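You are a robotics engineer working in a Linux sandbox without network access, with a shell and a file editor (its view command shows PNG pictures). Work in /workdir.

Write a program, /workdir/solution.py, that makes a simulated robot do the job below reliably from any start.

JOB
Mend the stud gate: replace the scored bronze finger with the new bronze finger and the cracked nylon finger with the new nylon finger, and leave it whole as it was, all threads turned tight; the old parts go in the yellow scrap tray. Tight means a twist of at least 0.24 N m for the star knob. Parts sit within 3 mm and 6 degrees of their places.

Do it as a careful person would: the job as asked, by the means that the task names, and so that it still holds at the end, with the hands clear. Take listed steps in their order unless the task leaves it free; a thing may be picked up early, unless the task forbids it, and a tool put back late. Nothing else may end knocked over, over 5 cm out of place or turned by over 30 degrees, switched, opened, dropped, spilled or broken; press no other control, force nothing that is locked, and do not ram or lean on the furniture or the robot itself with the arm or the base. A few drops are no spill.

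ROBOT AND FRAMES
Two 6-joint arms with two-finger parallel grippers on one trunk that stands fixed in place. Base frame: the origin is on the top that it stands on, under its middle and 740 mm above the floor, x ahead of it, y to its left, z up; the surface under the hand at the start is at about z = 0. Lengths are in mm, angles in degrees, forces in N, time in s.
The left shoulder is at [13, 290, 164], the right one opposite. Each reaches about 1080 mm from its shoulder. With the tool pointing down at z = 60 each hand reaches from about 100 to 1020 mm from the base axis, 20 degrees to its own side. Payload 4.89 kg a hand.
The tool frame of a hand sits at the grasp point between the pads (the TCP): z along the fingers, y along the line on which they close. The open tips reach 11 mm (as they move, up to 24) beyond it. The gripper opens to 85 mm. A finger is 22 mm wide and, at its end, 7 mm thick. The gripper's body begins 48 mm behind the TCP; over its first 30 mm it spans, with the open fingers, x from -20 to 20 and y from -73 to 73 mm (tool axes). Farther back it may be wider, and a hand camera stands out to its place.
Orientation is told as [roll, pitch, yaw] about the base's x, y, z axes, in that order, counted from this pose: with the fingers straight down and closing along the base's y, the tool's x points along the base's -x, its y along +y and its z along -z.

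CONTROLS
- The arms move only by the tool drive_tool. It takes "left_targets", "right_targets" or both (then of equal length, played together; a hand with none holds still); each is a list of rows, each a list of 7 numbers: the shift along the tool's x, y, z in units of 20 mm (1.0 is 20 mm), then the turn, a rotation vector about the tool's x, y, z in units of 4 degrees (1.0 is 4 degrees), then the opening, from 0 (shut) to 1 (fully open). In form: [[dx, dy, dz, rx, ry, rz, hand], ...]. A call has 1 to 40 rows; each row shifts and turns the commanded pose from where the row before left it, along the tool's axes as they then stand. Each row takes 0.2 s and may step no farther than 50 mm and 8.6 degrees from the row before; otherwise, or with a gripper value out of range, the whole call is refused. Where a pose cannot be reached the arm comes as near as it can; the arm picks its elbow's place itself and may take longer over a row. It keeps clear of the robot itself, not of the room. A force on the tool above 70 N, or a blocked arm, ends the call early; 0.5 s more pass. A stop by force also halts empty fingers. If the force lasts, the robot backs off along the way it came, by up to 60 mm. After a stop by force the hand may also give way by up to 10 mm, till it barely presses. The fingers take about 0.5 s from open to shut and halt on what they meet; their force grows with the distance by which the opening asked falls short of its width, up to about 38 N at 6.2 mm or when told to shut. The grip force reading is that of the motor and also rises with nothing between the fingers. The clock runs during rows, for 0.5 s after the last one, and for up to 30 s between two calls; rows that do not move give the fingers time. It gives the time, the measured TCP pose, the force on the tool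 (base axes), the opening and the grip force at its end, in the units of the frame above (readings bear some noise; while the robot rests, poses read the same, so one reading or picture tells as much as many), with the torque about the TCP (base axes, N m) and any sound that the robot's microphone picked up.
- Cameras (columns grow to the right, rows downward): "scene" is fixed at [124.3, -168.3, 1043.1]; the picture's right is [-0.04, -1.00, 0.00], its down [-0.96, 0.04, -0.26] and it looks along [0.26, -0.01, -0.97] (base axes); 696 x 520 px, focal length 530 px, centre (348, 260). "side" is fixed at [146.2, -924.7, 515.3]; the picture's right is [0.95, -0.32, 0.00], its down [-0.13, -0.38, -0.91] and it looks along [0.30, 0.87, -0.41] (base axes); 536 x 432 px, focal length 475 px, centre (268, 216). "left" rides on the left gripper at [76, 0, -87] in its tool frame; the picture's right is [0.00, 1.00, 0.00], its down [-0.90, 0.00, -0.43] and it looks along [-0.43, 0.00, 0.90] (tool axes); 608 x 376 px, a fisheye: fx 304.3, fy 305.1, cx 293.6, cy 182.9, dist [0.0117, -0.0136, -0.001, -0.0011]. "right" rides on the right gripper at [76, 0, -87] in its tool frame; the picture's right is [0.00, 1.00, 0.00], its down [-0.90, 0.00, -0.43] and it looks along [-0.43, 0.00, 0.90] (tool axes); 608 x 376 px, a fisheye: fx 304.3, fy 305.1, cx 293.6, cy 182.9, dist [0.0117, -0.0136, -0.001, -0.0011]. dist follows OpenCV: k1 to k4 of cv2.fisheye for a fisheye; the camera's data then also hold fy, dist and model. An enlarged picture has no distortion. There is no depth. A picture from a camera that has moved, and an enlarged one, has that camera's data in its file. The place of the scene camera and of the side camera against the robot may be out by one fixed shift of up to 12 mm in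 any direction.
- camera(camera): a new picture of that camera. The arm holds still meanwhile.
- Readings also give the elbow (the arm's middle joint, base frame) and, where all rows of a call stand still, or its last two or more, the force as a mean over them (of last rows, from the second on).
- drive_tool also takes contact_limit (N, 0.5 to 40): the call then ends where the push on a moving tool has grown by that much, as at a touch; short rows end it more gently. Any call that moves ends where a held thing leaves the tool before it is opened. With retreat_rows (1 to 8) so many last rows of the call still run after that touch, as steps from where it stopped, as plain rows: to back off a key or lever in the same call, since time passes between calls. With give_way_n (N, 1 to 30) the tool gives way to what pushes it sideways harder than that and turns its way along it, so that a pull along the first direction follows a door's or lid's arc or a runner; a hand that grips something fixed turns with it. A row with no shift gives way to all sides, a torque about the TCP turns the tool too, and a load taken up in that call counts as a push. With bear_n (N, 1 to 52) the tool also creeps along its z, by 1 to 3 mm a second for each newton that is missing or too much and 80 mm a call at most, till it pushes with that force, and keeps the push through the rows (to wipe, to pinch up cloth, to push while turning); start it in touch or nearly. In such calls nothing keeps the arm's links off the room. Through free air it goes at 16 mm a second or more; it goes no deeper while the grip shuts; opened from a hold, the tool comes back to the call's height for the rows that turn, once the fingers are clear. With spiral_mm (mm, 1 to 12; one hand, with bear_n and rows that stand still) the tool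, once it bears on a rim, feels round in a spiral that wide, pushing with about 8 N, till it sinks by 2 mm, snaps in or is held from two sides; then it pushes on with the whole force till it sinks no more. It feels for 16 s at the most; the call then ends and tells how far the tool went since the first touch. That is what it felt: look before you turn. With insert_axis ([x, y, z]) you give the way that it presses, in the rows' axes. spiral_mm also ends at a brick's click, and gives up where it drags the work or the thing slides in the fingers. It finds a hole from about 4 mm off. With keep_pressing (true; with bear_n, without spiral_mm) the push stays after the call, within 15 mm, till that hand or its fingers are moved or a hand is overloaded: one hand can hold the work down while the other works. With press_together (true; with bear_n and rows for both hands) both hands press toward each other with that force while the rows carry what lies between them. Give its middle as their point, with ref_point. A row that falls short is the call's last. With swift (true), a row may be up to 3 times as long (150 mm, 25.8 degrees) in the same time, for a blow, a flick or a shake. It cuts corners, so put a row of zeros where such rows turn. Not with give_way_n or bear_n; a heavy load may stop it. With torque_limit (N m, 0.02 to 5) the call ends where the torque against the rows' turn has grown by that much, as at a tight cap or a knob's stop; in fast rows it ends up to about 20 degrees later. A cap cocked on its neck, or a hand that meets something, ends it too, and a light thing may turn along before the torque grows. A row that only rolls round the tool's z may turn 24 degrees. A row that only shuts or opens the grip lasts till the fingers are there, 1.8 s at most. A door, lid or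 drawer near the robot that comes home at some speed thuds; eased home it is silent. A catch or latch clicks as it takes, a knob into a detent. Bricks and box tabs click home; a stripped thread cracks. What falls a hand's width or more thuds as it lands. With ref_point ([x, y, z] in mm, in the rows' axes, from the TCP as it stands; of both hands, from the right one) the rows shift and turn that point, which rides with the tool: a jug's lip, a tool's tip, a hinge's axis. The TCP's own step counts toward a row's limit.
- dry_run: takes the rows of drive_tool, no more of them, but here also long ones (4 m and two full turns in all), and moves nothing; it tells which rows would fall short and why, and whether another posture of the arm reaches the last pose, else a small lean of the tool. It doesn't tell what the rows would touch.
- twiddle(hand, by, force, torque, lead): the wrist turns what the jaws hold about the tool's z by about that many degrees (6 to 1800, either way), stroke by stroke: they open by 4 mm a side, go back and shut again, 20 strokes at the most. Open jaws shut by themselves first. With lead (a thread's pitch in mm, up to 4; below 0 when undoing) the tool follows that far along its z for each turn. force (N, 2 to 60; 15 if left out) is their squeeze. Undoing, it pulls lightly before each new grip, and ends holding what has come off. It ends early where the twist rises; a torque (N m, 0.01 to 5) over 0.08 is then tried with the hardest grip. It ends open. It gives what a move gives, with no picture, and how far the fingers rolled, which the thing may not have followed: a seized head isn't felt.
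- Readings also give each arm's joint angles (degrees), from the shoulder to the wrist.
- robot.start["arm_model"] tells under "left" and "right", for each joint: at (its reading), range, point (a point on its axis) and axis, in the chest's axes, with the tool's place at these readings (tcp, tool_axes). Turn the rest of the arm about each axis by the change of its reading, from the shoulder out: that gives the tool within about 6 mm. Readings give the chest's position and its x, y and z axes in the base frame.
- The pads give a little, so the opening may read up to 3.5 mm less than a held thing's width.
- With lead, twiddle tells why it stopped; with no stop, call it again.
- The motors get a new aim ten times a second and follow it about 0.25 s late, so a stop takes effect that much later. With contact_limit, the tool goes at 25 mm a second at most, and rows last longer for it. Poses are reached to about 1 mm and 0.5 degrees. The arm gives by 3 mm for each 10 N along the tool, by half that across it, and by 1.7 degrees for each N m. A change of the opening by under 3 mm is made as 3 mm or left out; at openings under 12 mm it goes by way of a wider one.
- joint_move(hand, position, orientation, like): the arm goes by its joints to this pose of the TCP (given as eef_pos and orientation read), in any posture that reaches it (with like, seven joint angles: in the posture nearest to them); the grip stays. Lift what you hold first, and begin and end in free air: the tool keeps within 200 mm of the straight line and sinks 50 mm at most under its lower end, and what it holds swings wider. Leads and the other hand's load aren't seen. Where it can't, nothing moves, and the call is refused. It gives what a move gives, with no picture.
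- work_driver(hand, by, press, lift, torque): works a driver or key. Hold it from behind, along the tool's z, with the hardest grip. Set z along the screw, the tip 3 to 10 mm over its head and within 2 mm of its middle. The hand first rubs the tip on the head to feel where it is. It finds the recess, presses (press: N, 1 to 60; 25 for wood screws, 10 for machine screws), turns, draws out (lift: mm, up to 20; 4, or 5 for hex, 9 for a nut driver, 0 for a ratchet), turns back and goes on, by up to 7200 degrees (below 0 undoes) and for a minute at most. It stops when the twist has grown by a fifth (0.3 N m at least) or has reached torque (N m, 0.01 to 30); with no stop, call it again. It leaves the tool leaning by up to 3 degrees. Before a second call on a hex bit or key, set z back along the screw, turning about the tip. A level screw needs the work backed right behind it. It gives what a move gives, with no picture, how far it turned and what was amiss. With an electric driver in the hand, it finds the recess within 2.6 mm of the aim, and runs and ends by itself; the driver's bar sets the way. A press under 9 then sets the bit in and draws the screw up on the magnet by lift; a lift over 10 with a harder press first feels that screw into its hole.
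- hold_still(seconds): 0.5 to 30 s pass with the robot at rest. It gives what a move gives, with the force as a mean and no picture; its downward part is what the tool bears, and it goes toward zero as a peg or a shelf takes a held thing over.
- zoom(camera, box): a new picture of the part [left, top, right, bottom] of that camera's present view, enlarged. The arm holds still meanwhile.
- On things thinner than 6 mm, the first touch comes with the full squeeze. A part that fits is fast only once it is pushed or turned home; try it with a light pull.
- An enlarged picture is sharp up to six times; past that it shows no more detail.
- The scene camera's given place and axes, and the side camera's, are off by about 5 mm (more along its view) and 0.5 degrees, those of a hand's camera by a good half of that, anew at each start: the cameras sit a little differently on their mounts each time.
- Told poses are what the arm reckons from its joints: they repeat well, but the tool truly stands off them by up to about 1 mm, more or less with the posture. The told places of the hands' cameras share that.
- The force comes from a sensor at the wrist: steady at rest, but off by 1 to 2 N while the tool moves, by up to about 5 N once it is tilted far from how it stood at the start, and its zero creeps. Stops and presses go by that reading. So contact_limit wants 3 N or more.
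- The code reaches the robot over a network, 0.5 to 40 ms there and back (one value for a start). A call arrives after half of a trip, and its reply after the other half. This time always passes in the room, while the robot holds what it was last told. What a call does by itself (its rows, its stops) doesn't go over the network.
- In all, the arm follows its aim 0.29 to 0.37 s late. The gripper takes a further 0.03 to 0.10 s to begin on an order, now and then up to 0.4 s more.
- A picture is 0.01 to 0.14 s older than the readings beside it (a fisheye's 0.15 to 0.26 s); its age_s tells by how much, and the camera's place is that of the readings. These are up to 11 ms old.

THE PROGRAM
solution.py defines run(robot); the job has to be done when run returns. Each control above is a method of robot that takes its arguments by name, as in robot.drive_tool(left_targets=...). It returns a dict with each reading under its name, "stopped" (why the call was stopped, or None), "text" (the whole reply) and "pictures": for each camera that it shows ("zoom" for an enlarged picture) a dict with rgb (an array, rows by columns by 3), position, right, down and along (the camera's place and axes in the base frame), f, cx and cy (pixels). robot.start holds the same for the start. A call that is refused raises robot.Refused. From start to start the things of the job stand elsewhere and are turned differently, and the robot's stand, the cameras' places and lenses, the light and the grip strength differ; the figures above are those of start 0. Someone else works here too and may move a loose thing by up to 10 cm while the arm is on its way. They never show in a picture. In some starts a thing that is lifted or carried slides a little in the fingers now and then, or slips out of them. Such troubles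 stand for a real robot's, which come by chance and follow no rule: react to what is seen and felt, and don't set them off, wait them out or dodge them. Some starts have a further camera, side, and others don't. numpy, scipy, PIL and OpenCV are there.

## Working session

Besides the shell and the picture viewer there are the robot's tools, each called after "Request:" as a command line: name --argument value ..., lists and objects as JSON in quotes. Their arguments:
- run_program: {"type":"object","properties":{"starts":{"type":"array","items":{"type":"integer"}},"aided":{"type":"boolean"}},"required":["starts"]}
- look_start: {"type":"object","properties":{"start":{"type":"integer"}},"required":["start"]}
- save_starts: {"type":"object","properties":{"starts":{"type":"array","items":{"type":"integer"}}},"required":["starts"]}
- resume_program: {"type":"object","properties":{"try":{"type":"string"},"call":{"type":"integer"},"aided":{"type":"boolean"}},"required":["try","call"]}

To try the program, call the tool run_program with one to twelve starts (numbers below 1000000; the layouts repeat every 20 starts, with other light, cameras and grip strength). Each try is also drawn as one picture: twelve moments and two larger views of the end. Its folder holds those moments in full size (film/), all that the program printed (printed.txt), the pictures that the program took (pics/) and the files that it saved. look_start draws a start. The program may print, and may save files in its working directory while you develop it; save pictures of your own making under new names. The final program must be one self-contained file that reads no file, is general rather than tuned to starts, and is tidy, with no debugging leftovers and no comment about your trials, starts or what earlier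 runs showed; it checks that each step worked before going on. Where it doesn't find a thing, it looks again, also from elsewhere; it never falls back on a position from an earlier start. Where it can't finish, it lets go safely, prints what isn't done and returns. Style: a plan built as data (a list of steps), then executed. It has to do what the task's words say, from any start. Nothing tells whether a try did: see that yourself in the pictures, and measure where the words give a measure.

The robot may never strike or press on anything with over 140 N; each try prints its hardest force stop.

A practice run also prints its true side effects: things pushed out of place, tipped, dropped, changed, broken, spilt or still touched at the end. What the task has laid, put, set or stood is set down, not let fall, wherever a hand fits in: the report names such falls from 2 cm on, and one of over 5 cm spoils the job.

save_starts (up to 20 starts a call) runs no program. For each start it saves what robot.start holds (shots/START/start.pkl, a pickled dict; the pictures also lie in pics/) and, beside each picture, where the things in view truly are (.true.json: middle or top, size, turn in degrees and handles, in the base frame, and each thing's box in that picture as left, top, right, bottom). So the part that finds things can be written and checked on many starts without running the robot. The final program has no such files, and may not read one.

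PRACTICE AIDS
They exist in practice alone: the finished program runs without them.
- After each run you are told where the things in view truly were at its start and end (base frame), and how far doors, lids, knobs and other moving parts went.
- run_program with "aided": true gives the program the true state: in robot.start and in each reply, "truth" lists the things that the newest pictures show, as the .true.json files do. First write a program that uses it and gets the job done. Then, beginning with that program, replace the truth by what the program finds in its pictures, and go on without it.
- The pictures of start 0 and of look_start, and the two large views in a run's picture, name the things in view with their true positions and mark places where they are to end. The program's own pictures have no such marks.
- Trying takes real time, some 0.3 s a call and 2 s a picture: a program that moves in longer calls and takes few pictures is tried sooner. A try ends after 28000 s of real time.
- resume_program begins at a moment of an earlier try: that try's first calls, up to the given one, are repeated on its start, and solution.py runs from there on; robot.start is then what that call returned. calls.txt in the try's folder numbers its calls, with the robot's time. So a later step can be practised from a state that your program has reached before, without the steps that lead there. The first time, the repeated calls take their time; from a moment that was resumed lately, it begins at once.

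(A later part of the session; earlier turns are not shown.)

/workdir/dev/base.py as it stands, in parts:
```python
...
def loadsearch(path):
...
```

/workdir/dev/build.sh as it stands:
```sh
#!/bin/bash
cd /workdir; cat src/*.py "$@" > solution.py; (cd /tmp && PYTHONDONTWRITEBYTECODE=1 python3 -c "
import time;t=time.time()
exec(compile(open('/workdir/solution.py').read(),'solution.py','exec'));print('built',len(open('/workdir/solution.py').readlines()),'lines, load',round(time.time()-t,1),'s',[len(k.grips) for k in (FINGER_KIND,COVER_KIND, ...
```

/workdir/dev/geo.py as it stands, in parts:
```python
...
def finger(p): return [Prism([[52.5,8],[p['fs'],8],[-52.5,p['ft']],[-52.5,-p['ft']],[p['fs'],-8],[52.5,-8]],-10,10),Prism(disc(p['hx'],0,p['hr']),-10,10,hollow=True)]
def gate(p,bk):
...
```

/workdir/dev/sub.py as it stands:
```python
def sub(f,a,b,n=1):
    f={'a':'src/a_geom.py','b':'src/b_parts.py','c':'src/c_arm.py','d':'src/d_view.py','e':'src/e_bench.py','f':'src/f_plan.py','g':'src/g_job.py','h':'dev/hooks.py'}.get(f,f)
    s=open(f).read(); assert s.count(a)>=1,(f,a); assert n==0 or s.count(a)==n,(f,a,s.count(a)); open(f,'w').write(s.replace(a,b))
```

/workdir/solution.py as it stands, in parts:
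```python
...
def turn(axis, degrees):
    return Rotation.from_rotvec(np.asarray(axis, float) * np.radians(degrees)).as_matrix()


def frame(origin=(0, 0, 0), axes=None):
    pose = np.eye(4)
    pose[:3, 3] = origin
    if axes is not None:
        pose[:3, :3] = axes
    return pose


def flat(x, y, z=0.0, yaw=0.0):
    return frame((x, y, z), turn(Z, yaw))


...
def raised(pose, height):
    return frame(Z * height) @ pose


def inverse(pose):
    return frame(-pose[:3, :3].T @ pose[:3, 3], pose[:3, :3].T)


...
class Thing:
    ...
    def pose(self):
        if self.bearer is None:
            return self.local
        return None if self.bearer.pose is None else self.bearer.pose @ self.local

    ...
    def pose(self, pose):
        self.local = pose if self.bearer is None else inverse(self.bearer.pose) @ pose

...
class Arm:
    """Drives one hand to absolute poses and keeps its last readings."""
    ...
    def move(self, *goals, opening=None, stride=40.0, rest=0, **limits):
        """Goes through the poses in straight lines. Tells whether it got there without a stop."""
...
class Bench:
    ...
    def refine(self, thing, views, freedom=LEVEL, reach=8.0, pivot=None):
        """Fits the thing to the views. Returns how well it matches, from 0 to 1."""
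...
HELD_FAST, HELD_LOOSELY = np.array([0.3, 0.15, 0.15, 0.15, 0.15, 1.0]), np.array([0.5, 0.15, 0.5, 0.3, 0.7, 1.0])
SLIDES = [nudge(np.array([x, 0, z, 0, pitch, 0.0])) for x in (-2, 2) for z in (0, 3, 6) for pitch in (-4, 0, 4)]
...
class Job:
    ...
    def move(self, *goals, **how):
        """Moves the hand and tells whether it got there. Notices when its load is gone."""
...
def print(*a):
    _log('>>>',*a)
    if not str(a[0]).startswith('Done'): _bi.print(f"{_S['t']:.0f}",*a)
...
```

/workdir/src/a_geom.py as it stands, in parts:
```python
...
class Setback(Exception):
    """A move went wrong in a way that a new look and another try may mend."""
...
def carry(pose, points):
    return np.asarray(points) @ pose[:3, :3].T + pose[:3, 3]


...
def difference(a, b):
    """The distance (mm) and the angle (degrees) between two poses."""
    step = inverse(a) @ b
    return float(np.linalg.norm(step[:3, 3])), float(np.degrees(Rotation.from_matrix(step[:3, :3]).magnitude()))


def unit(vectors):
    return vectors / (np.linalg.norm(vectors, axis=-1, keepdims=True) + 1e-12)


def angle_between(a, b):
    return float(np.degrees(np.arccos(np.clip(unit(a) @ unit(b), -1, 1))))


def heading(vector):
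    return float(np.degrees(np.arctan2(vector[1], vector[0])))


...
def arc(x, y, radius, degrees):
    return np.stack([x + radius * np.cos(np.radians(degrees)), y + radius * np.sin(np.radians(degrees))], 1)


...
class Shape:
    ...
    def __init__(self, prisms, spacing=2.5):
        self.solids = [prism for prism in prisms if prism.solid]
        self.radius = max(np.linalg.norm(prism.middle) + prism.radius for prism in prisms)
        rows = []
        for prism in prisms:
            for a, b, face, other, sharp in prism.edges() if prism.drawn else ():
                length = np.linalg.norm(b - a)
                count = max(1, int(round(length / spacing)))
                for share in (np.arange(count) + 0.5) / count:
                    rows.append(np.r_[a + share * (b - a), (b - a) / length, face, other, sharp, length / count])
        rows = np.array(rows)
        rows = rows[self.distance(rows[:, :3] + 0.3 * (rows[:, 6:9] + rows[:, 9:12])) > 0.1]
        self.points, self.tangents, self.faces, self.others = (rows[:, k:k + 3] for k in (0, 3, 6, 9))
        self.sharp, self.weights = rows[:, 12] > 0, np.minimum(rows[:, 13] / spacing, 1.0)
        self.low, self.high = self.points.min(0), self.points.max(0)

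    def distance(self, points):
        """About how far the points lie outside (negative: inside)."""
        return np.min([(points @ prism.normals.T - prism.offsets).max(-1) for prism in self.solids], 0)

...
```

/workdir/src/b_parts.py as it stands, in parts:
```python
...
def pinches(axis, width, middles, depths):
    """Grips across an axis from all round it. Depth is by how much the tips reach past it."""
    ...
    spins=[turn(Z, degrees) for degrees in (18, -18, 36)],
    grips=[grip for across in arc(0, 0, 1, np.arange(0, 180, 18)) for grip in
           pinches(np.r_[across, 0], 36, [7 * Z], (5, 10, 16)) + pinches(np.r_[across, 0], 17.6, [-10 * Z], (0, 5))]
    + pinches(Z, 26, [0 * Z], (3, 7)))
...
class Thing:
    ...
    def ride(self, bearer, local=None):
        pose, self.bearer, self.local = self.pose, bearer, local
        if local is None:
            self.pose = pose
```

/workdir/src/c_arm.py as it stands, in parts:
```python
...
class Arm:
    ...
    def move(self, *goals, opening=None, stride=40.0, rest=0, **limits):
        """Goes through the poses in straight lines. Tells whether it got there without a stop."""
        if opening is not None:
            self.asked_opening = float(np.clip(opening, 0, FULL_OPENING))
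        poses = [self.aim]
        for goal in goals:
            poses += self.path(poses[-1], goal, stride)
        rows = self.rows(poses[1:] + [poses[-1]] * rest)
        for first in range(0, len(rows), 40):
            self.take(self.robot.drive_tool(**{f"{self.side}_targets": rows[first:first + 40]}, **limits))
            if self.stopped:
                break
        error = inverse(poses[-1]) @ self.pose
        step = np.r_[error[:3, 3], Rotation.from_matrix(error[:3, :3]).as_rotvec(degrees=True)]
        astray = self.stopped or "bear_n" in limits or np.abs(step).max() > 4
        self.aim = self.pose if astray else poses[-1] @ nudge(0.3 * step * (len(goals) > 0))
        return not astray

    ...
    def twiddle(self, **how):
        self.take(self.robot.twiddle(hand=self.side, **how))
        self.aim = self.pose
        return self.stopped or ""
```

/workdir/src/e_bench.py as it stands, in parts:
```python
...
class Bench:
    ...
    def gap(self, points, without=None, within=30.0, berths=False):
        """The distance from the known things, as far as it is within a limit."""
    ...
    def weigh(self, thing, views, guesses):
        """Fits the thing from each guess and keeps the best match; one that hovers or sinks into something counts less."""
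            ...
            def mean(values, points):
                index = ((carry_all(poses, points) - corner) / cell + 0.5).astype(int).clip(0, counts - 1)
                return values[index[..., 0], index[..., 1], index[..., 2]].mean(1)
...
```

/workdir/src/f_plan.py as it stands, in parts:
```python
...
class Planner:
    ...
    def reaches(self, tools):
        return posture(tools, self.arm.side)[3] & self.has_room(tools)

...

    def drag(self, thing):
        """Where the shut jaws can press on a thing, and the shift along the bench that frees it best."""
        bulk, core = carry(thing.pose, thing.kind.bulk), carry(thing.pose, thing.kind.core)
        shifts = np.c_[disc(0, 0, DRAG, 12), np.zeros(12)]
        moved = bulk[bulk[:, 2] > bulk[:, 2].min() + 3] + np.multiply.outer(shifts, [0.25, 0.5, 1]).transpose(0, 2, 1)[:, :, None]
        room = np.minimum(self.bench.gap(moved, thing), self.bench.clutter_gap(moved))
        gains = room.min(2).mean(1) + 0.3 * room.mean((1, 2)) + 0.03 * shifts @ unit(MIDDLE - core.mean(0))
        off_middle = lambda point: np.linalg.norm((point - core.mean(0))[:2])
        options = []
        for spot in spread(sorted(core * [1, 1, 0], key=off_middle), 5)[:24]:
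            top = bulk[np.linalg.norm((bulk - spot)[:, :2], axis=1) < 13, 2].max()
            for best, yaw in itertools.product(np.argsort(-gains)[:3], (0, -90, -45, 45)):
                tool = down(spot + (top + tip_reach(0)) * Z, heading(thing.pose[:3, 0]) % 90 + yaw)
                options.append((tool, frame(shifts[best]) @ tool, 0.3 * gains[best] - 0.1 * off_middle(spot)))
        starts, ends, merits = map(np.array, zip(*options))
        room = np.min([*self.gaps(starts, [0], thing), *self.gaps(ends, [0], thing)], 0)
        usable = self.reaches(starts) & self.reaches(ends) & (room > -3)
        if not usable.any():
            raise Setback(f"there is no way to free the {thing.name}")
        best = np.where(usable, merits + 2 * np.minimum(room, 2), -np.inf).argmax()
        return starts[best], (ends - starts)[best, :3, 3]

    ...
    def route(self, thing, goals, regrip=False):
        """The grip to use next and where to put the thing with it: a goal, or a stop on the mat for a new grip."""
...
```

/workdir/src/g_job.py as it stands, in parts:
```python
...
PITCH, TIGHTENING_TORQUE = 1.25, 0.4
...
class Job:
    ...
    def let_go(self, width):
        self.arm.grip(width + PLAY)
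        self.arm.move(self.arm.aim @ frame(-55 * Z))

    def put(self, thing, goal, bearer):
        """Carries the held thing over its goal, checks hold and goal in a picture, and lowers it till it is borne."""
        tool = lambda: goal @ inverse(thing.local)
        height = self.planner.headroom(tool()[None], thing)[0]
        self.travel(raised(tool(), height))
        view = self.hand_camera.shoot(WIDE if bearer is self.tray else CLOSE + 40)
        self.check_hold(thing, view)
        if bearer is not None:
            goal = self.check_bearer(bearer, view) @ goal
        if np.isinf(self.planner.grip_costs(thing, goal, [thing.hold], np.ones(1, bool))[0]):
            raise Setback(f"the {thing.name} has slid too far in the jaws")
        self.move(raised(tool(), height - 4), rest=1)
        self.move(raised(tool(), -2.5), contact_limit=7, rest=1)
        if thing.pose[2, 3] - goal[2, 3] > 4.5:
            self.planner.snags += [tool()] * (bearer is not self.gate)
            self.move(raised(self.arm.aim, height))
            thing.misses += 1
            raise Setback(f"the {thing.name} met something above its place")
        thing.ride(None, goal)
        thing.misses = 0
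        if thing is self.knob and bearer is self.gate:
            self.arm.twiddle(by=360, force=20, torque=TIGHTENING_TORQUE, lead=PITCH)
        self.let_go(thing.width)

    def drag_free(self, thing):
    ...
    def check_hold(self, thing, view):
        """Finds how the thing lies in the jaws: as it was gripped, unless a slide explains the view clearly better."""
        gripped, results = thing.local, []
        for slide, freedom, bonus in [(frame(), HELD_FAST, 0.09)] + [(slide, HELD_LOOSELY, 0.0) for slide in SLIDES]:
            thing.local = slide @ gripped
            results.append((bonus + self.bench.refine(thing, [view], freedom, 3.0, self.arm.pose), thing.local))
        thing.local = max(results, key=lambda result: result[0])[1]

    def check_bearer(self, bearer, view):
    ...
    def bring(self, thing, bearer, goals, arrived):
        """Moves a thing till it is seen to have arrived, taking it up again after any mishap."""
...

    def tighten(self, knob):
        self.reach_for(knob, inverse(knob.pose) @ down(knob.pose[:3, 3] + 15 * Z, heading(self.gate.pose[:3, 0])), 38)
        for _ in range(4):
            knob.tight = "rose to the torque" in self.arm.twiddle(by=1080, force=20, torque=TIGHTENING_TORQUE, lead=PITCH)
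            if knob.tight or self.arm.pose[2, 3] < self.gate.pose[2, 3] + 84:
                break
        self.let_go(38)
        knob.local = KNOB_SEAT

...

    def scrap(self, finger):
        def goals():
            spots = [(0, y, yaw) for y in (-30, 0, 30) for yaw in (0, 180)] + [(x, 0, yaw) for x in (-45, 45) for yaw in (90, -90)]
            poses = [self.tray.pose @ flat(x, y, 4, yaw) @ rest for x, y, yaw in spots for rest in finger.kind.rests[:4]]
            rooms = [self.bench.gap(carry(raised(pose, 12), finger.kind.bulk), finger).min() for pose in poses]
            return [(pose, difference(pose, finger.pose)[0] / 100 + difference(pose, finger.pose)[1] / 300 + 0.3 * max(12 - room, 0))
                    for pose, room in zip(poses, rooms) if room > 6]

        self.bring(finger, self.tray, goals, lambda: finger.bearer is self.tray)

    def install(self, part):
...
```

```bash
cd /workdir && for d in runs/028_* runs/026_* runs/021_*; do awk -v d=$d '/put star knob stud gate/{f=1} f&&/ hold \[/{h=$0} f&&/hold change/{c=$0} f&&/contact_limit.: 7/{k=$0} f&&/twiddle/{print d; print h; print c; print k; print $0; f=0;k=""}' $d/log.txt | sed -E 's/ +/ /g; s/drive_tool.*limit.: 7.*-> stopped[^[]*/contact /; s/twiddle \{.*\} ->/tw/; s/axis tilt \[[^]]*\]//; s/ T \[.*//; s/^ ?[0-9.]+ #[0-9]+//' | tr '\n' '|' | sed 's/runs\//\n/g' | cut -c1-330; done; echo; grep -h "refine gate cover" runs/028_start4[127]/log.txt | cut -c1-150
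```

```text
028_start40| hold [331.6 -79.8 96.3] yaw 0.4 up [0.2 0.0 57.3] TRUE d[0.6 -0.8 0.3] yaw 0 tilt 0| hold change [0.5 0.6 0.1]  rot [-0.0 0.1 0.0]| contact [329.4, -81.6, 93.8] op 35.6 F [0.1, -0.9, -0.2]| tw [330.1, -80.0, 92.8] op 52.0 F [-0.1, -0.7, -0.1]|

028_start41| hold [330.3 -179.3 96.1] yaw -0.2 up [-0.2 0.1 57.3] TRUE d[0.3 0.7 0.1] yaw 0 tilt 0| hold change [-0.5 -0.3 -0.0]  rot [0.1 -0.0 0.3]| contact [330.8, -179.1, 93.1] op 34.0 F [0.6, -0.3, 0.4]| tw [330.2, -179.6, 91.9] op 50.5 F [0.6, -0.3, -0.1]|

028_start42| hold [277.7 -130.4 97.1] yaw -1.7 up [-0.2 -0.2 57.3] TRUE d[-1.3 -0.4 0.1] yaw -1 tilt 0| hold change [0.7 0.8 0.1]  rot [-0.2 0.0 1.3]| contact [280.1, -129.2, 93.5] op 35.5 F [-0.6, 0.1, 0.6]| tw [279.8, -130.5, 92.2] op 52.1 F [-0.3, 0.4, -0.5]|

028_start44| hold [332.0 -130.1 96.3] yaw 0.5 up [0.1 -0.1 57.3] TRUE d[0.0 -0.1 0.3] yaw 0 tilt 0| hold change [0.4 0.4 -0.1]  rot [-0.1 0.0 -0.2]| contact [329.7, -130.3, 93.7] op 34.0 F [-0.3, 0.1, 0.8]| tw [330.2, -130.1, 93.1] op 50.8 F [-0.4, 0.0, 0.3]|

028_start45| hold [327.2 -78.6 97.1] yaw 0.6 up [-3.0 1.2 57.2] TRUE d[-0.8 0.4 1.1] yaw 217 tilt 0| hold change [2.3 -0.5 -1.1]  rot [0.5 3.2 -0.9]| contact [330.6, -80.1, 94.0] op 35.7 F [0.9, 0.5, -3.9]| tw the grip shut on nothing [330.6, -79.1, 95.3] op 0.0 F [0.8, 1.0, 0.0]|
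028_start45| hold [327.9 -79.2 96.3] yaw -0.1 up [-0.4 -0.0 57.3] TRUE d[-1.1 0.8 0.3] yaw -72 tilt 0| hold change [1.7 -0.1 0.5]  rot [0.0 0.1 -0.0]| contact [330.7, -79.6, 99.6] op 36.0 F [0.7, -0.4, 1.6]| tw [330.0, -79.8, 98.2] op 51.9 F [0.7, 0.3, 0.4]|

028_start46| hold [328.9 -79.6 96.0] yaw -0.7 up [-0.1 0.0 57.3] TRUE d[-0.1 0.4 -0.0] yaw 0 tilt 0| hold change [-0.7 -0.5 -0.2]  rot [0.1 -0.0 0.4]| contact [330.8, -78.6, 92.8] op 34.0 F [-0.1, -0.1, 0.5]| tw [330.2, -79.6, 91.8] op 50.8 F [-0.4, 0.2, 0.5]|

028_start47| hold [330.5 -79.5 95.6] yaw 0.0 up [-0.3 -0.0 57.3] TRUE d[-0.5 0.5 -0.4] yaw 0 tilt 0| hold change [-0.4 0.4 0.0]  rot [-0.1 0.0 0.3]| contact [329.7, -79.7, 92.9] op 33.9 F [-0.5, -1.2, 1.9]| tw [329.6, -79.8, 91.6] op 50.5 F [-0.5, -0.9, 1.5]|

028_start48| hold [332.9 -128.7 95.2] yaw -0.2 up [0.1 0.0 57.3] TRUE d[0.9 0.3 -0.8] yaw 0 tilt 0| hold change [1.6 0.4 0.3]  rot [-0.1 0.1 0.1]| contact [329.5, -131.1, 93.0] op 34.0 F [-1.5, -0.7, -2.1]| tw [330.1, -130.1, 93.0] op 50.4 F [-0.2, -0.9, -0.3]|

028_start58| hold [331.1 -79.6 96.2] yaw -0.7 up [0.2 -0.1 57.3] TRUE d[0.1 0.4 0.2] yaw -1 tilt 0| hold change [0.4 0.6 -0.0]  rot [-0.1 0.1 0.7]| contact [330.1, -80.2, 93.7] op 35.6 F [-0.9, -0.5, 0.6]| tw [330.3, -79.9, 92.4] op 52.1 F [-1.5, -0.5, 0.2]|

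026_start13| hold [331.2 -78.4 95.5] yaw 1.1 up [0.2 0.1 57.3] TRUE d[0.2 0.6 -0.5] yaw -71 tilt 0| hold change [1.2 0.1 0.2]  rot [-0.0 0.1 -0.9]| contact [330.4, -81.3, 93.3] op 34.0 F [-0.1, 0.6, 0.7]| tw [330.5, -80.4, 92.4] op 50.8 F [-0.4, 1.0, 0.2]|

026_start17| hold [329.0 -177.5 95.7] yaw 0.0 up [0.1 0.2 57.3] TRUE d[-0.0 0.5 -0.3] yaw 216 tilt 0| hold change [1.5 -0.3 0.3]  rot [0.0 0.0 0.1]| contact [330.1, -180.3, 93.3] op 34.0 F [-0.3, -0.3, 0.8]| tw [330.2, -179.8, 92.2] op 50.8 F [-0.3, -0.2, -0.1]|

026_start2| hold [280.4 -129.9 96.5] yaw -0.2 up [0.3 -0.4 57.3] TRUE d[0.4 0.1 -0.5] yaw 0 tilt 0| hold change [0.5 0.6 0.0]  rot [-0.1 -0.0 0.3]| contact [279.3, -130.2, 93.4] op 35.5 F [0.6, 0.0, 2.0]| tw [280.0, -129.7, 91.8] op 52.1 F [0.0, 0.2, 0.8]|

021_start10|| hold change [-2.9 0.6 0.9]  rot [-0.3 -2.8 0.0]| contact [330.0, -79.8, 92.6] op 34.0 F [0.9, 0.2, 0.2]| tw [330.8, -80.5, 91.1] op 50.7 F [0.4, -0.4, -0.7]|

021_start11|| hold change [-1.8 0.4 0.9]  rot [-0.2 -1.1 -0.0]| contact [328.8, -128.7, 92.6] op 34.0 F [0.1, -1.6, 1.7]| tw [330.3, -129.4, 91.7] op 50.4 F [-0.7, -0.1, 0.3]|

021_start14|| hold change [-0.2 -0.3 4.0]  rot [0.2 -2.1 -0.0]| contact [330.1, -79.8, 98.4] op 34.0 F [2.6, -1.3, -0.7]| tw [329.8, -79.4, 97.0] op 50.7 F [0.5, -0.4, -0.4]|

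021_start15|| hold change [1.9 -0.1 -0.6]  rot [0.1 -1.9 -0.1]| contact [330.9, -78.4, 93.0] op 35.7 F [0.9, 0.1, 1.8]| tw [330.1, -79.5, 91.8] op 52.1 F [0.3, 0.5, 0.6]|

021_start16|| hold change [-0.6 0.2 0.8]  rot [-0.1 -0.9 -0.1]|| tw [330.0, -79.8, 93.2] op 52.1 F [-1.3, -0.2, -0.2]|

021_start19|| hold change [-0.8 -0.1 0.6]  rot [0.2 -2.9 -0.0]| contact [330.7, -181.4, 92.2] op 35.6 F [0.9, 0.3, 0.6]| tw [330.3, -180.3, 91.0] op 51.9 F [0.1, 0.1, 0.5]|

 349.5 #80    refine gate cover x2 q=0.76 col=0.96 [329.9 -179.5 47.7] yaw -0.1 up [0.0 -0.5 57.3] TRUE d[-0.1 0.5 -0.3] yaw 0 tilt 0 0.1s
 355.9 #83    refine gate cover x1 q=1.00 col=0.96 [329.9 -179.6 48.3] yaw -0.1 up [0.0 0.0 57.3] TRUE d[-0.1 0.4 0.3] yaw 0 tilt 0 0.0s
 371.9 #93    refine gate cover x1 q=0.67 col=0.97 [485.3 25.0 10.2] yaw -0.5 up [0.0 0.0 57.3] TRUE d[0.3 0.0 0.2] yaw 0 tilt 0 0.0s
 515.0 #171    refine gate cover x1 q=0.91 col=0.96 [484.9 24.8 10.2] yaw 0.1 up [0.0 0.0 57.3] TRUE d[-0.1 -0.2 0.2] yaw 0 tilt 0 0.0s
 521.1 #174    refine gate cover x1 q=0.91 col=0.95 [485.3 24.9 10.2] yaw -0.1 up [0.0 -0.0 57.3] TRUE d[0.3 -0.1 0.2] yaw 0 tilt 0 0.0s
 540.6 #186    refine gate cover x2 q=0.78 col=0.96 [329.8 -179.5 48.1] yaw 0.2 up [-0.4 0.2 57.3] TRUE d[-0.2 0.5 0.1] yaw 0 tilt 0 0.1s
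 338.5 #78    refine gate cover x2 q=0.78 col=0.96 [279.2 -129.8 47.9] yaw -0.4 up [0.2 -0.6 57.3] TRUE d[-0.8 0.2 -0.1] yaw 0 tilt 0 0.1s
 345.0 #81    refine gate cover x1 q=1.00 col=0.95 [279.4 -130.2 48.3] yaw -0.2 up [-0.0 0.0 57.3] TRUE d[-0.6 -0.2 0.3] yaw 0 tilt 0 0.0s
 363.4 #91    refine gate cover x1 q=0.65 col=0.97 [559.5 264.6 10.2] yaw -0.4 up [0.0 0.0 57.3] TRUE d[-0.5 -0.4 0.2] yaw 0 tilt 0 0.0s
 513.7 #169    refine gate cover x1 q=0.94 col=0.96 [559.3 264.8 10.2] yaw -0.0 up [0.0 0.0 57.3] TRUE d[-0.7 -0.2 0.2] yaw 0 tilt 0 0.0s
 519.9 #172    refine gate cover x1 q=0.96 col=0.95 [560.0 264.8 10.2] yaw -0.0 up [0.0 0.0 57.3] TRUE d[-0.0 -0.2 0.2] yaw 0 tilt 0 0.0s
 541.9 #184    refine gate cover x2 q=0.84 col=0.96 [278.9 -130.5 48.0] yaw -0.3 up [0.2 0.1 57.3] TRUE d[-1.1 -0.5 0.0] yaw 0 tilt 0 0.1s
 347.3 #78    refine gate cover x2 q=0.77 col=0.96 [329.8 -79.5 47.7] yaw 0.3 up [-0.1 0.5 57.3] TRUE d[-0.2 0.5 -0.3] yaw 0 tilt 0 0.1s
 354.0 #81    refine gate cover x1 q=0.95 col=0.96 [329.9 -79.1 48.3] yaw -0.1 up [-0.0 -0.0 57.3] TRUE d[-0.1 0.9 0.3] yaw 0 tilt 0 0.0s
 370.9 #91    refine gate cover x1 q=0.63 col=0.97 [440.1 204.6 10.2] yaw -0.1 up [0.0 0.0 57.3] TRUE d[0.1 0.6 0.2] yaw 0 tilt 0 0.0s
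 523.4 #169    refine gate cover x1 q=0.95 col=0.96 [439.9 204.6 10.2] yaw 0.1 up [0.0 0.0 57.3] TRUE d[-0.1 0.6 0.2] yaw 0 tilt 0 0.0s
 529.6 #172    refine gate cover x1 q=0.99 col=0.94 [439.7 204.5 10.2] yaw -0.1 up [-0.0 -0.0 57.3] TRUE d[-0.3 0.5 0.2] yaw 0 tilt 0 0.0s
 550.0 #184    refine gate cover x2 q=0.78 col=0.96 [329.9 -79.1 48.0] yaw -0.0 up [-0.0 0.3 57.3] TRUE d[-0.1 0.9 0.0] yaw 0 tilt 0 0.1s
```

View /workdir/runs/028_start45/ov207_hold.jpg

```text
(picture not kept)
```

```bash
cd /workdir && sed -n '204,210p' runs/028_start45/calls.txt; python3 - <<'E'
exec(open('/workdir/dev/base.py').read())
job,th,views,d=loadsearch('runs/028_start45/hold207.pkl'); print(d['arm'],th.local,job.gate.pose,d['truth'],sep='\n')
g=th.local
for name,slide,fr in [('fast',frame(),HELD_FAST)]+[(str(i),s,HELD_LOOSELY) for i,s in enumerate(SLIDES)]:
    th.local=slide@g; q=job.bench.refine(th,views,fr,3.0,job.arm.pose); print(name,round(q,2),th.local[:3,3],round(float(np.degrees(th.local[0,2])),1))
E
cat > dev/t_thread.py <<'E'


def run(robot):
    arm=Arm(robot,'left'); arm.asked_opening=0.0
    stud=flat(329.4,-79.8,0); hover=arm.pose
    knob=hover@frame((1.8,-0.3,15.1))            # knob centre
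    say=lambda *a: print(*a,np.round(arm.pose[:3,3],1),'F',arm.force,'T',arm.torque,'op',arm.opening,(arm.stopped or '')[:40])
    local=inverse(hover)@flat(*knob[:3,3])
    for dx,tilt,angle in ((0,0,40),(0,0,120),(1,0,120),(2,0,120),(0,3.5,120),(0,-3.5,120),(-2,0,120),(0,7,120),(3,0,120)):
        way=hover[:3,0]; tl=frame(axes=turn(hover[:3,1],tilt))
        goal=stud@frame(way*dx+Z*66)@tl@frame(Z*13)
        tool=goal@inverse(local)
        arm.move(raised(tool,12),rest=2); arm.move(raised(tool,-2.5),contact_limit=7,rest=1); say(f'-- dx {dx} tilt {tilt} angle {angle} down')
        start=arm.aim; about=lambda a: stud@flat(0,0,0,-a)@inverse(stud)@start
        arm.move(*[about(a) for a in range(8,angle+1,8)],bear_n=6); say('   turned')
        arm.move(raised(arm.aim,4),contact_limit=6,rest=2); say('   pulled')
        if arm.stopped:
            arm.move(*[about(a) for a in range(angle,-41,-8)]); arm.move(raised(arm.aim,4),contact_limit=6,rest=2); say('   undone')
            if arm.stopped: return
        arm.move(raised(arm.aim,10)); arm.move(raised(tool,12))
E
cat src/*.py dev/t_thread.py > solution.py
```

```text
204 579.4 s drive_tool
205 581.5 s drive_tool
206 585.7 s drive_tool
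207 585.8 s zoom
208 587.9 s drive_tool
209 589.3 s drive_tool
210 610.1 s twiddle
[[ -0.81   0.59  -0.   329.3 ]
 [  0.59   0.81  -0.01 -79.5 ]
 [ -0.    -0.01  -1.   111.1 ]
 [  0.     0.     0.     1.  ]]
[[-0.81  0.59 -0.   -0.02]
 [ 0.59  0.81 -0.    0.  ]
 [ 0.   -0.   -1.   15.1 ]
 [ 0.    0.    0.    1.  ]]
[[  1.     0.     0.   329.41]
 [ -0.     1.     0.   -79.79]
 [ -0.    -0.     1.    -0.01]
 [  0.     0.     0.     1.  ]]
{'name': 'star knob', 'centre': [328.0, -79.0, 96.0], 'size': [36.0, 34.0, 26.0], 'yaw': 127.0, 'tilt': 0, 'foot_top_z': [83.0, 109.0]}
fast 0.76 [ 0.96 -0.32 15.25] -0.1
0 0.73 [-0.16 -0.31 16.47] 2.5
1 0.74 [ 0.78 -0.33 15.61] -0.6
2 0.83 [ 1.65 -0.47 14.78] -3.4
3 0.7 [-1.1  -0.36 17.65] 3.5
4 0.69 [-0.37 -0.22 17.04] 0.6
5 0.7 [ 0.71 -0.39 16.07] -2.7
6 0.6 [-2.23 -0.27 19.12] 4.6
7 0.58 [-1.93  0.16 19.19] 1.4
8 0.47 [-1.27 -0.2  20.32] -3.5
9 0.74 [ 0.49 -0.33 15.68] 2.6
10 0.81 [ 1.83 -0.46 14.48] -1.5
11 0.85 [ 2.26 -0.5  14.03] -3.2
12 0.74 [-0.47 -0.36 16.87] 3.8
13 0.74 [ 0.59 -0.36 15.93] 0.3
14 0.83 [ 1.55 -0.51 15.07] -2.8
15 0.7 [-1.38 -0.4  18.05] 4.9
16 0.68 [-0.65 -0.23 17.49] 1.8
17 0.35 [ 1.44 -0.16 20.13] -3.0
```

Request:
resume_program --try "028_start45" --call 206 --aided true

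```text
start 45: the program ran to its end; ended at 744 s after 63 calls; force stops 0; side effects: gate knob is still touched; picture: runs/029_start45/film.png
truly, at the start (base frame, mm): new bronze finger middle [351.0, 26.0, 10.0], turned 90.0 degrees; new nylon finger middle [400.0, 177.0, 10.0], turned 123.0 degrees; gate cover middle [330.0, -80.0, 48.0], turned -90.0 degrees; star knob middle [330.0, -80.0, 72.0], turned -90.0 degrees; scored bronze finger middle [320.0, -54.0, 40.0], turned -90.0 degrees; cracked nylon finger middle [320.0, -106.0, 40.0], turned -90.0 degrees; gate scrap top [345.0, -285.0, 4.0], turned -90.0 degrees; stud gate leaflet middle [580.0, 31.0, 133.0], turned -87.0 degrees; tape measure middle [470.0, 343.0, 33.0], turned -85.0 degrees; yellow scrap tray middle [345.0, -285.0, 15.0], turned -90.0 degrees; orange valve middle [385.0, -485.0, 24.0], turned -89.0 degrees; red valve middle [385.0, -543.0, 24.0], turned -87.0 degrees; white valve middle [263.0, -485.0, 24.0], turned -95.0 degrees; yellow valve middle [385.0, -601.0, 24.0], turned -85.0 degrees; green valve middle [263.0, -543.0, 24.0], turned -93.0 degrees
truly, at the end (base frame, mm): new bronze finger middle [320.0, -54.0, 40.0], turned -90.0 degrees; new nylon finger middle [320.0, -106.0, 40.0], turned -90.0 degrees; gate cover middle [330.0, -80.0, 48.0], turned -90.0 degrees; star knob middle [330.0, -78.0, 101.0], turned 129.0 degrees; scored bronze finger middle [345.0, -255.0, 14.0], turned -90.0 degrees; cracked nylon finger middle [346.0, -315.0, 14.0], turned -90.0 degrees; gate scrap top [345.0, -285.0, 4.0], turned -90.0 degrees; yellow scrap tray middle [345.0, -285.0, 15.0], turned -90.0 degrees; stud gate leaflet middle [580.0, 31.0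, 133.0], turned -87.0 degrees; torch middle [130.0, 183.0, 22.0], turned -100.0 degrees; orange valve middle [385.0, -485.0, 24.0], turned -89.0 degrees; white valve middle [263.0, -485.0, 24.0], turned -95.0 degrees
 
   pulled [329.7 -80.   94.4] F [ 1.7 -0.2  0.8] T [0.   0.15 0.04] op 35.7 stopped in row 3 (left hand): the force 
   undone [331.  -79.3  98.4] F [ 0.7  0.8 -0.9] T [-0.12  0.1  -0.02] op 35.7 
-- dx 1 tilt 0 angle 120 down [330.6 -79.9  95. ] F [1.4 0.4 1.4] T [-0.12  0.11 -0.01] op 35.7 stopped in row 2 (left hand): the force 
   turned [330.  -79.8  94.5] F [6.1 3.  5.6] T [-0.07  0.33  0.08] op 35.7 
   pulled [330.  -79.8  94.5] F [1.3 1.  0.1] T [-0.11  0.12  0.06] op 35.7 stopped in row 3 (left hand): the force 
   undone [331.3 -80.8  98.9] F [ 0.6  0.9 -0.6] T [-0.13  0.05  0.01] op 35.7 
-- dx 2 tilt 0 angle 120 down [329.7 -79.4  96.1] F [1.3 0.4 0.2] T [-0.11  0.12  0.  ] op 36.0 stopped in row 2 (left hand): the force 
   turned [330.4 -79.7  95.1] F [2.8 0.2 4.3] T [-0.06  0.01  0.06] op 35.7 
   pulled [330.3 -79.7  95.1] F [ 4.3  0.4 -2.5] T [-0.11  0.1   0.02] op 35.7 
-- dx 0 tilt 3.5 angle 120 down [332.2 -81.1  96.8] F [0.3 0.5 1.6] T [-0.05  0.05  0.04] op 35.7 stopped in row 2 (left hand): the force 
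   turned [328.4 -80.9  96.7] F [2.9 2.4 7.3] T [-0.03  0.27  0.06] op 35.7 
   pulled [328.1 -80.2  97.3] F [ 3.3  0.3 -0.2] T [-0.07  0.2   0.03] op 35.7 
-- dx 0 tilt -3.5 angle 120 down [329.7 -79.4  95.9] F [0.5 0.4 0.5] T [-0.04  0.07  0.03] op 35.7 stopped in row 2 (left hand): the force 
   turned [330.8 -79.4  95.2] F [ 4.6 -0.3  4.6] T [0.22 0.14 0.08] op 35.7 
   pulled [330.8 -79.4  95.2] F [1.9 0.8 0.9] T [-0.12  0.12  0.06] op 35.7 stopped in row 3 (left hand): the force 
   undone [329.4 -80.  100.2] F [ 0.7  1.3 -0.3] T [-0.16  0.09  0.  ] op 35.7 
-- dx -2 tilt 0 angle 120 down [332.8 -82.7  97.9] F [1.8 0.3 0.7] T [-0.08  0.18  0.01] op 35.7 stopped in row 2 (left hand): the force 
   turned [325.6 -82.3  97.9] F [0.1 1.6 5.2] T [0.07 0.11 0.03] op 35.7 
   pulled [325.5 -82.2  99. ] F [ 0.7  0.2 -0.1] T [-0.02  0.09  0.01] op 35.7 
-- dx 0 tilt 7 angle 120 down [333.9 -82.4  97.7] F [0.9 0.1 1.5] T [-0.05  0.06  0.05] op 35.7 stopped in row 2 (left hand): the force 
   turned [323.4 -81.8  97.9] F [ 2.1 -0.3  5.9] T [-0.16  0.22  0.02] op 35.7 
   pulled [323.1 -81.4  99.1] F [ 1.2  0.6 -0.1] T [-0.1   0.17  0.02] op 35.7 
-- dx 3 tilt 0 angle 120 down [329.  -79.   98.3] F [0.9 0.3 1.5] T [-0.11  0.09  0.03] op 35.7 stopped in row 2 (left hand): the force 
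   turned [330.3 -79.9  95.5] F [-2.6 -2.1  5.3] T [-0.15  0.15  0.07] op 35.7 
   pulled [330.3 -79.9  95.5] F [-2.1 -0.7 -0.9] T [-0.05  0.09  0.06] op 35.7
```

```bash
cd /workdir && head -12 runs/029_start45/printed.txt | cut -c1-170; tail -70 runs/029_start45/calls.txt | head -24 | tr '\n' ';'
```

```text
-- dx 0 tilt 0 angle 40 down [331.  -80.2  94. ] F [0.6 0.3 0.9] T [-0.01  0.1   0.05] op 35.7 stopped in row 2 (left hand): the force 
   turned [330.6 -80.5  93.8] F [-0.8  1.8  5.8] T [-0.11  0.08  0.05] op 35.7 
   pulled [330.5 -80.5  93.9] F [ 0.9  0.2 -5.3] T [-0.14  0.04  0.04] op 35.7 
-- dx 0 tilt 0 angle 120 down [330.8 -80.   94.9] F [0.4 0.3 1.1] T [-0.1   0.03  0.  ] op 35.7 stopped in row 2 (left hand): the force 
   turned [329.6 -80.   94.3] F [3.3 0.8 5.5] T [0.04 0.18 0.04] op 35.7 
   pulled [329.7 -80.   94.4] F [ 1.7 -0.2  0.8] T [0.   0.15 0.04] op 35.7 stopped in row 3 (left hand): the force 
   undone [331.  -79.3  98.4] F [ 0.7  0.8 -0.9] T [-0.12  0.1  -0.02] op 35.7 
-- dx 1 tilt 0 angle 120 down [330.6 -79.9  95. ] F [1.4 0.4 1.4] T [-0.12  0.11 -0.01] op 35.7 stopped in row 2 (left hand): the force 
   turned [330.  -79.8  94.5] F [6.1 3.  5.6] T [-0.07  0.33  0.08] op 35.7 
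   pulled [330.  -79.8  94.5] F [1.3 1.  0.1] T [-0.11  0.12  0.06] op 35.7 stopped in row 3 (left hand): the force 
   undone [331.3 -80.8  98.9] F [ 0.6  0.9 -0.6] T [-0.13  0.05  0.01] op 35.7 
-- dx 2 tilt 0 angle 120 down [329.7 -79.4  96.1] F [1.3 0.4 0.2] T [-0.11  0.12  0.  ] op 36.0 stopped in row 2 (left hand): the force 
200 569.4 s zoom;201 574.5 s drive_tool;202 577.8 s drive_tool;203 577.8 s zoom;204 579.4 s drive_tool;205 581.5 s drive_tool;206 585.7 s drive_tool;207 587.0 s drive_tool;208 588.6 s drive_tool;209 591.2 s drive_tool;210 592.5 s drive_tool;211 593.4 s drive_tool;212 595.4 s drive_tool;213 596.7 s drive_tool;214 598.0 s drive_tool;215 604.7 s drive_tool;216 605.8 s drive_tool;217 614.5 s drive_tool;218 615.4 s drive_tool;219 616.6 s drive_tool;220 617.5 s drive_tool;221 619.4 s drive_tool;222 620.6 s drive_tool;223 622.0 s drive_tool;
```

```bash
cd /workdir && cat > /tmp/e.py <<'E'
exec(open('dev/sub.py').read())
sub('g','''        if thing.pose[2, 3] - goal[2, 3] > 4.5:
            self.planner.snags += [tool()] * (bearer is not self.gate)
            self.move(raised(self.arm.aim, height))
            thing.misses += 1
            raise Setback(f"the {thing.name} met something above its place")
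        thing.ride(None, goal)
        thing.misses = 0
        if thing is self.knob and bearer is self.gate:
            self.arm.twiddle(by=360, force=20, torque=TIGHTENING_TORQUE, lead=PITCH)
        self.let_go(thing.width)
''','''        threaded = thing is self.knob and bearer is self.gate
        if thing.pose[2, 3] - goal[2, 3] > 4.5 or (threaded and not self.start_thread()):
            self.planner.snags += [tool()] * (bearer is not self.gate)
            self.move(raised(self.arm.aim, height), contact_limit=15)
            thing.misses += 1
            raise Setback(f"the {thing.name} did not go into its place")
        thing.ride(None, flat(*goal[:3, 3], heading(thing.pose[:3, 0])) if threaded else goal)
        thing.misses = 0
        self.let_go(thing.width)
''')
sub('g','''    def tighten(self, knob):
''','''    def start_thread(self):
        """Presses the held knob on and gives it a quarter turn about the stud. A light pull tells whether it has caught."""
        start, stud = self.arm.aim, self.gate.pose
        turned = lambda angles: np.array([stud @ flat(0, 0, -2.5, angle) @ inverse(stud) @ start for angle in angles])
        swing = turned(range(0, -91, -15))
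        if not self.planner.reaches(swing).all():
            swing = turned([*range(0, 90, 15), *range(90, -1, -15)])
        self.move(*swing, rest=1)
        self.move(raised(swing[-1], 2.5), rest=1)
        self.move(raised(swing[-1], 6.5), contact_limit=6, rest=2)
        return self.arm.pose[2, 3] < start[2, 3] + 2

    def tighten(self, knob):
''')
sub('g','''            thing.local = slide @ gripped
            results.append((bonus + self.bench.refine(thing, [view], freedom, 3.0, self.arm.pose), thing.local))
''','''            thing.local = slide @ gripped
            quality = self.bench.refine(thing, [view], freedom, 3.0, self.arm.pose)
            results.append((quality + bonus - 0.015 * angle_between(gripped[2, :3], thing.local[2, :3]), thing.local))
''')
sub('c','astray = self.stopped or "bear_n" in limits or np.abs(step).max() > 4','astray = self.stopped or np.abs(step).max() > 4')
sub('b','''for across in arc(0, 0, 1, np.arange(0, 180, 18)) for grip in
           pinches(np.r_[across, 0], 36, [7 * Z], (5, 10, 16)) + pinches''','''for across in arc(0, 0, 1, np.arange(0, 180, 18)) for grip in
           pinches(np.r_[across, 0], 36, [7 * Z], (5, 10, 16)) + pinches''')
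sub('g','''    def scrap(self, finger):
        def goals():
            spots = [(0, y, yaw) for y in (-30, 0, 30) for yaw in (0, 180)] + [(x, 0, yaw) for x in (-45, 45) for yaw in (90, -90)]
            poses = [self.tray.pose @ flat(x, y, 4, yaw) @ rest for x, y, yaw in spots for rest in finger.kind.rests[:4]]
            rooms = [self.bench.gap(carry(raised(pose, 12), finger.kind.bulk), finger).min() for pose in poses]
            return [(pose, difference(pose, finger.pose)[0] / 100 + difference(pose, finger.pose)[1] / 300 + 0.3 * max(12 - room, 0))
                    for pose, room in zip(poses, rooms) if room > 6]

        self.bring(finger, self.tray, goals, lambda: finger.bearer is self.tray)
''','''    def scrap(self, finger):
        """Lays an old finger in the tray so that it leaves room for the other."""
        places = lambda finger: self.planner.tray_poses(finger, self.tray)
        waiting = [other for other in self.old if other is not finger and other.bearer is not self.tray]
        arrived = lambda: finger.bearer is self.tray and all(map(places, waiting))
        self.bring(finger, self.tray, lambda: places(finger), arrived)
''')
sub('f','''    def drag(self, thing):
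''','''    def tray_poses(self, finger, tray):
        """Ways to lay a finger in the tray with room for the jaws beside it, each with its cost; the sides are preferred."""
        spots = [flat(0, 0, 0, yaw) @ flat(0, share * side, 4) for yaw, side in ((0, 30), (90, 45), (180, 30), (-90, 45))
                 for share in (-1, -0.5, 0.5, 1)]
        jaws = np.array(list(itertools.product((-20, -10, 0, 10, 20), (-26, -18, 18, 26), [14])))
        poses = []
        for spot, rest in itertools.product(spots, finger.kind.rests[:4]):
            pose = tray.pose @ spot @ rest
            room = self.bench.gap(carry(raised(pose, 12), finger.kind.bulk), finger).min()
            if room > 6 and self.bench.gap(carry(tray.pose @ spot, jaws), finger, berths=True).min() > 0:
                shift, angle = difference(pose, finger.pose)
                central = np.linalg.norm(spot[:3, 3]) < 25
                poses.append((pose, shift / 100 + angle / 300 + 0.3 * max(12 - room, 0) + 4.0 * central))
        return poses

    def drag(self, thing):
''')
E
python3 /tmp/e.py; grep -c twiddle runs/028_start4[0-2]/log.txt; grep twiddle runs/028_start40/log.txt | cut -c1-200; cat > dev/t_tray2.py <<'E'
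exec(open('/workdir/dev/base.py').read())
job,_,_,d=loadsearch('runs/028_start43/look160.pkl'); B,P=job.bench,job.planner
a,b=job.old; r=np.random.default_rng(0); n=0; st={}
print('as logged',len(P.tray_poses(b,job.tray)))
while n<40:
    a.ride(None); k=r.integers(4); loc=flat(*r.uniform([-60,-50],[60,50]),4,r.choice([0,90,r.uniform(0,180)])+r.normal()*6)@a.kind.rests[k]; a.pose=job.tray.pose@loc
    if (abs(carry(loc,a.shape.points)[:,:2])>[81,61]).any(): continue
    n+=1; g=P.tray_poses(b,job.tray)
    try:
        if g: grip,pl=P.route(b,g); s='ok' if any(pl is p for p,_ in g) else 'regrip'
        else: grip,pl=P.route(a,P.tray_poses(a,job.tray)); s='move first'
    except Setback as e: s=('FAIL ' if g else 'FAIL first ')+str(e); print(s,loc[:2,3],heading(loc[:3,0]),k,len(g))
    st[s]=st.get(s,0)+1
print(st)
E
timeout 500 python3 dev/t_tray2.py
```

```text
runs/028_start40/log.txt:6
runs/028_start41/log.txt:6
runs/028_start42/log.txt:6
 208.8 #63    twiddle {'hand': 'left', 'by': -1080, 'force': 20, 'torque': 1.0, 'lead': -1.25} ->  [329.7, -79.9, 89.7] op 50.8 F [0.0, 0.1, -0.3] T [-0.02, 0.01, -0.01]
 271.4 #64    twiddle {'hand': 'left', 'by': -1080, 'force': 20, 'torque': 1.0, 'lead': -1.25} ->  [330.0, -79.9, 92.7] op 50.8 F [0.0, -0.5, -0.8] T [0.07, 0.03, -0.01]
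 317.2 #65    twiddle {'hand': 'left', 'by': -1080, 'force': 20, 'torque': 1.0, 'lead': -1.25} -> it has come off its thread and is still held [330.4, -80.0, 99.8] op 34.0 F [-0.7, -0.2, -0.6] T [0.04
 568.0 #196    twiddle {'hand': 'left', 'by': 360, 'force': 20, 'torque': 0.4, 'lead': 1.25} ->  [330.1, -80.0, 92.8] op 52.0 F [-0.1, -0.7, -0.1] T [0.1, -0.02, -0.02]
 646.7 #206  twiddle {'hand': 'left', 'by': 1080, 'force': 20, 'torque': 0.4, 'lead': 1.25} ->  [329.7, -79.8, 89.9] op 52.0 F [-0.2, -0.5, 0.2] T [0.07, -0.02, 0.0]
 707.4 #207  twiddle {'hand': 'left', 'by': 1080, 'force': 20, 'torque': 0.4, 'lead': 1.25} -> the twist at the wrist rose to the torque asked for [330.3, -79.8, 87.8] op 52.7 F [0.1, -0.9, -0.5] T [0
as logged 0
{'ok': 37, 'move first': 3}
```

View /workdir/runs/028_start47/ov091_refine.jpg

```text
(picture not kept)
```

```bash
cd /workdir && cat > dev/t_looks.py <<'E'
exec(open('/workdir/dev/base.py').read())
R={}
for f in sorted(glob.glob(sys.argv[1]+'/look*.pkl')):
    job,th,views,d=loadsearch(f)
    if th is job.gate: job.hand_camera.calibrated=True
    q=job.bench.weigh(th,views,d['guesses']); t=d['truth']
    R.setdefault(th.name,[]).append((q,*((th.pose[:3,3]-t['centre']) if t and 'centre' in t and th.loose else (0,0,0))))
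for k,v in R.items():
    v=np.array(v); print(f'{k:24}',len(v),'q',np.sort(v[:,0])[:4],'mean',v[:,0].mean().round(2),'err sd',v[:,1:].std(0),'max',abs(v[:,1:]).max(0))
E
python3 dev/t_looks.py 'runs/028_start4[0-24678]' & cp -r src /tmp/src_old; sleep 4; cat > /tmp/e.py <<'E'
exec(open('dev/sub.py').read())
sub('a','''        rows = rows[self.distance(rows[:, :3] + 0.3 * (rows[:, 6:9] + rows[:, 9:12])) > 0.1]
''','''        for face, other in ((slice(6, 9), slice(9, 12)), (slice(9, 12), slice(6, 9))):
            inward = unit(np.cross(np.cross(rows[:, other], rows[:, face]), rows[:, face]))
            rows = rows[self.distance(rows[:, :3] + 0.3 * (rows[:, face] + inward)) > 0.1]
''')
E
python3 /tmp/e.py; python3 - <<'E'
import numpy as np
face,other=np.array([0,0,-1.]),np.array([1.,0,0]); print(np.cross(np.cross(other,face),face))
E
python3 dev/t_looks.py 'runs/028_start4[0-24678]' > /tmp/new.txt; wait; echo NEW; cat /tmp/new.txt
```

```text
[-1.  0. -0.]
stud gate                7 q [0.45 0.54 0.58 0.67] mean 0.66 err sd [0. 0. 0.] max [0. 0. 0.]
scrap tray               14 q [0.95 0.95 0.96 0.98] mean 0.98 err sd [0. 0. 0.] max [0. 0. 0.]
new bronze finger        28 q [0.88 0.9  0.91 0.91] mean 0.95 err sd [0.68 0.43 0.27] max [1.53 0.7  0.99]
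new nylon finger         21 q [0.83 0.83 0.91 0.91] mean 0.94 err sd [0.72 0.54 0.14] max [1.15 1.03 0.56]
star knob                35 q [0.73 0.75 0.75 0.76] mean 0.8 err sd [0.79 0.55 0.39] max [1.3  1.07 1.13]
gate cover               28 q [0.63 0.65 0.67 0.71] mean 0.81 err sd [0.83 0.5  0.19] max [1.6  0.97 0.34]
scored bronze finger     21 q [0.86 0.86 0.87 0.88] mean 0.91 err sd [0.71 0.51 0.34] max [1.49 1.17 0.98]
cracked nylon finger     21 q [0.88 0.88 0.89 0.89] mean 0.92 err sd [0.85 0.57 0.43] max [1.66 0.95 1.05]
NEW
stud gate                7 q [0.46 0.54 0.58 0.71] mean 0.67 err sd [0. 0. 0.] max [0. 0. 0.]
scrap tray               14 q [0.95 0.95 0.96 0.98] mean 0.98 err sd [0. 0. 0.] max [0. 0. 0.]
new bronze finger        28 q [0.88 0.9  0.91 0.91] mean 0.95 err sd [0.68 0.43 0.27] max [1.53 0.7  0.99]
new nylon finger         21 q [0.83 0.83 0.91 0.91] mean 0.94 err sd [0.72 0.54 0.14] max [1.15 1.03 0.56]
star knob                35 q [0.73 0.75 0.75 0.76] mean 0.8 err sd [0.79 0.55 0.39] max [1.3  1.07 1.13]
gate cover               28 q [0.75 0.76 0.8  0.8 ] mean 0.9 err sd [0.83 0.51 0.2 ] max [1.6  0.98 0.42]
scored bronze finger     21 q [0.86 0.86 0.87 0.88] mean 0.91 err sd [0.71 0.51 0.34] max [1.49 1.17 0.98]
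cracked nylon finger     21 q [0.88 0.88 0.89 0.89] mean 0.92 err sd [0.85 0.57 0.43] max [1.66 0.95 1.05]
```

```bash
cd /workdir && dev/build.sh dev/hooks.py
```

```text
0 built 1505 lines, load 2.0 s [2336, 882, 2056] 170
```

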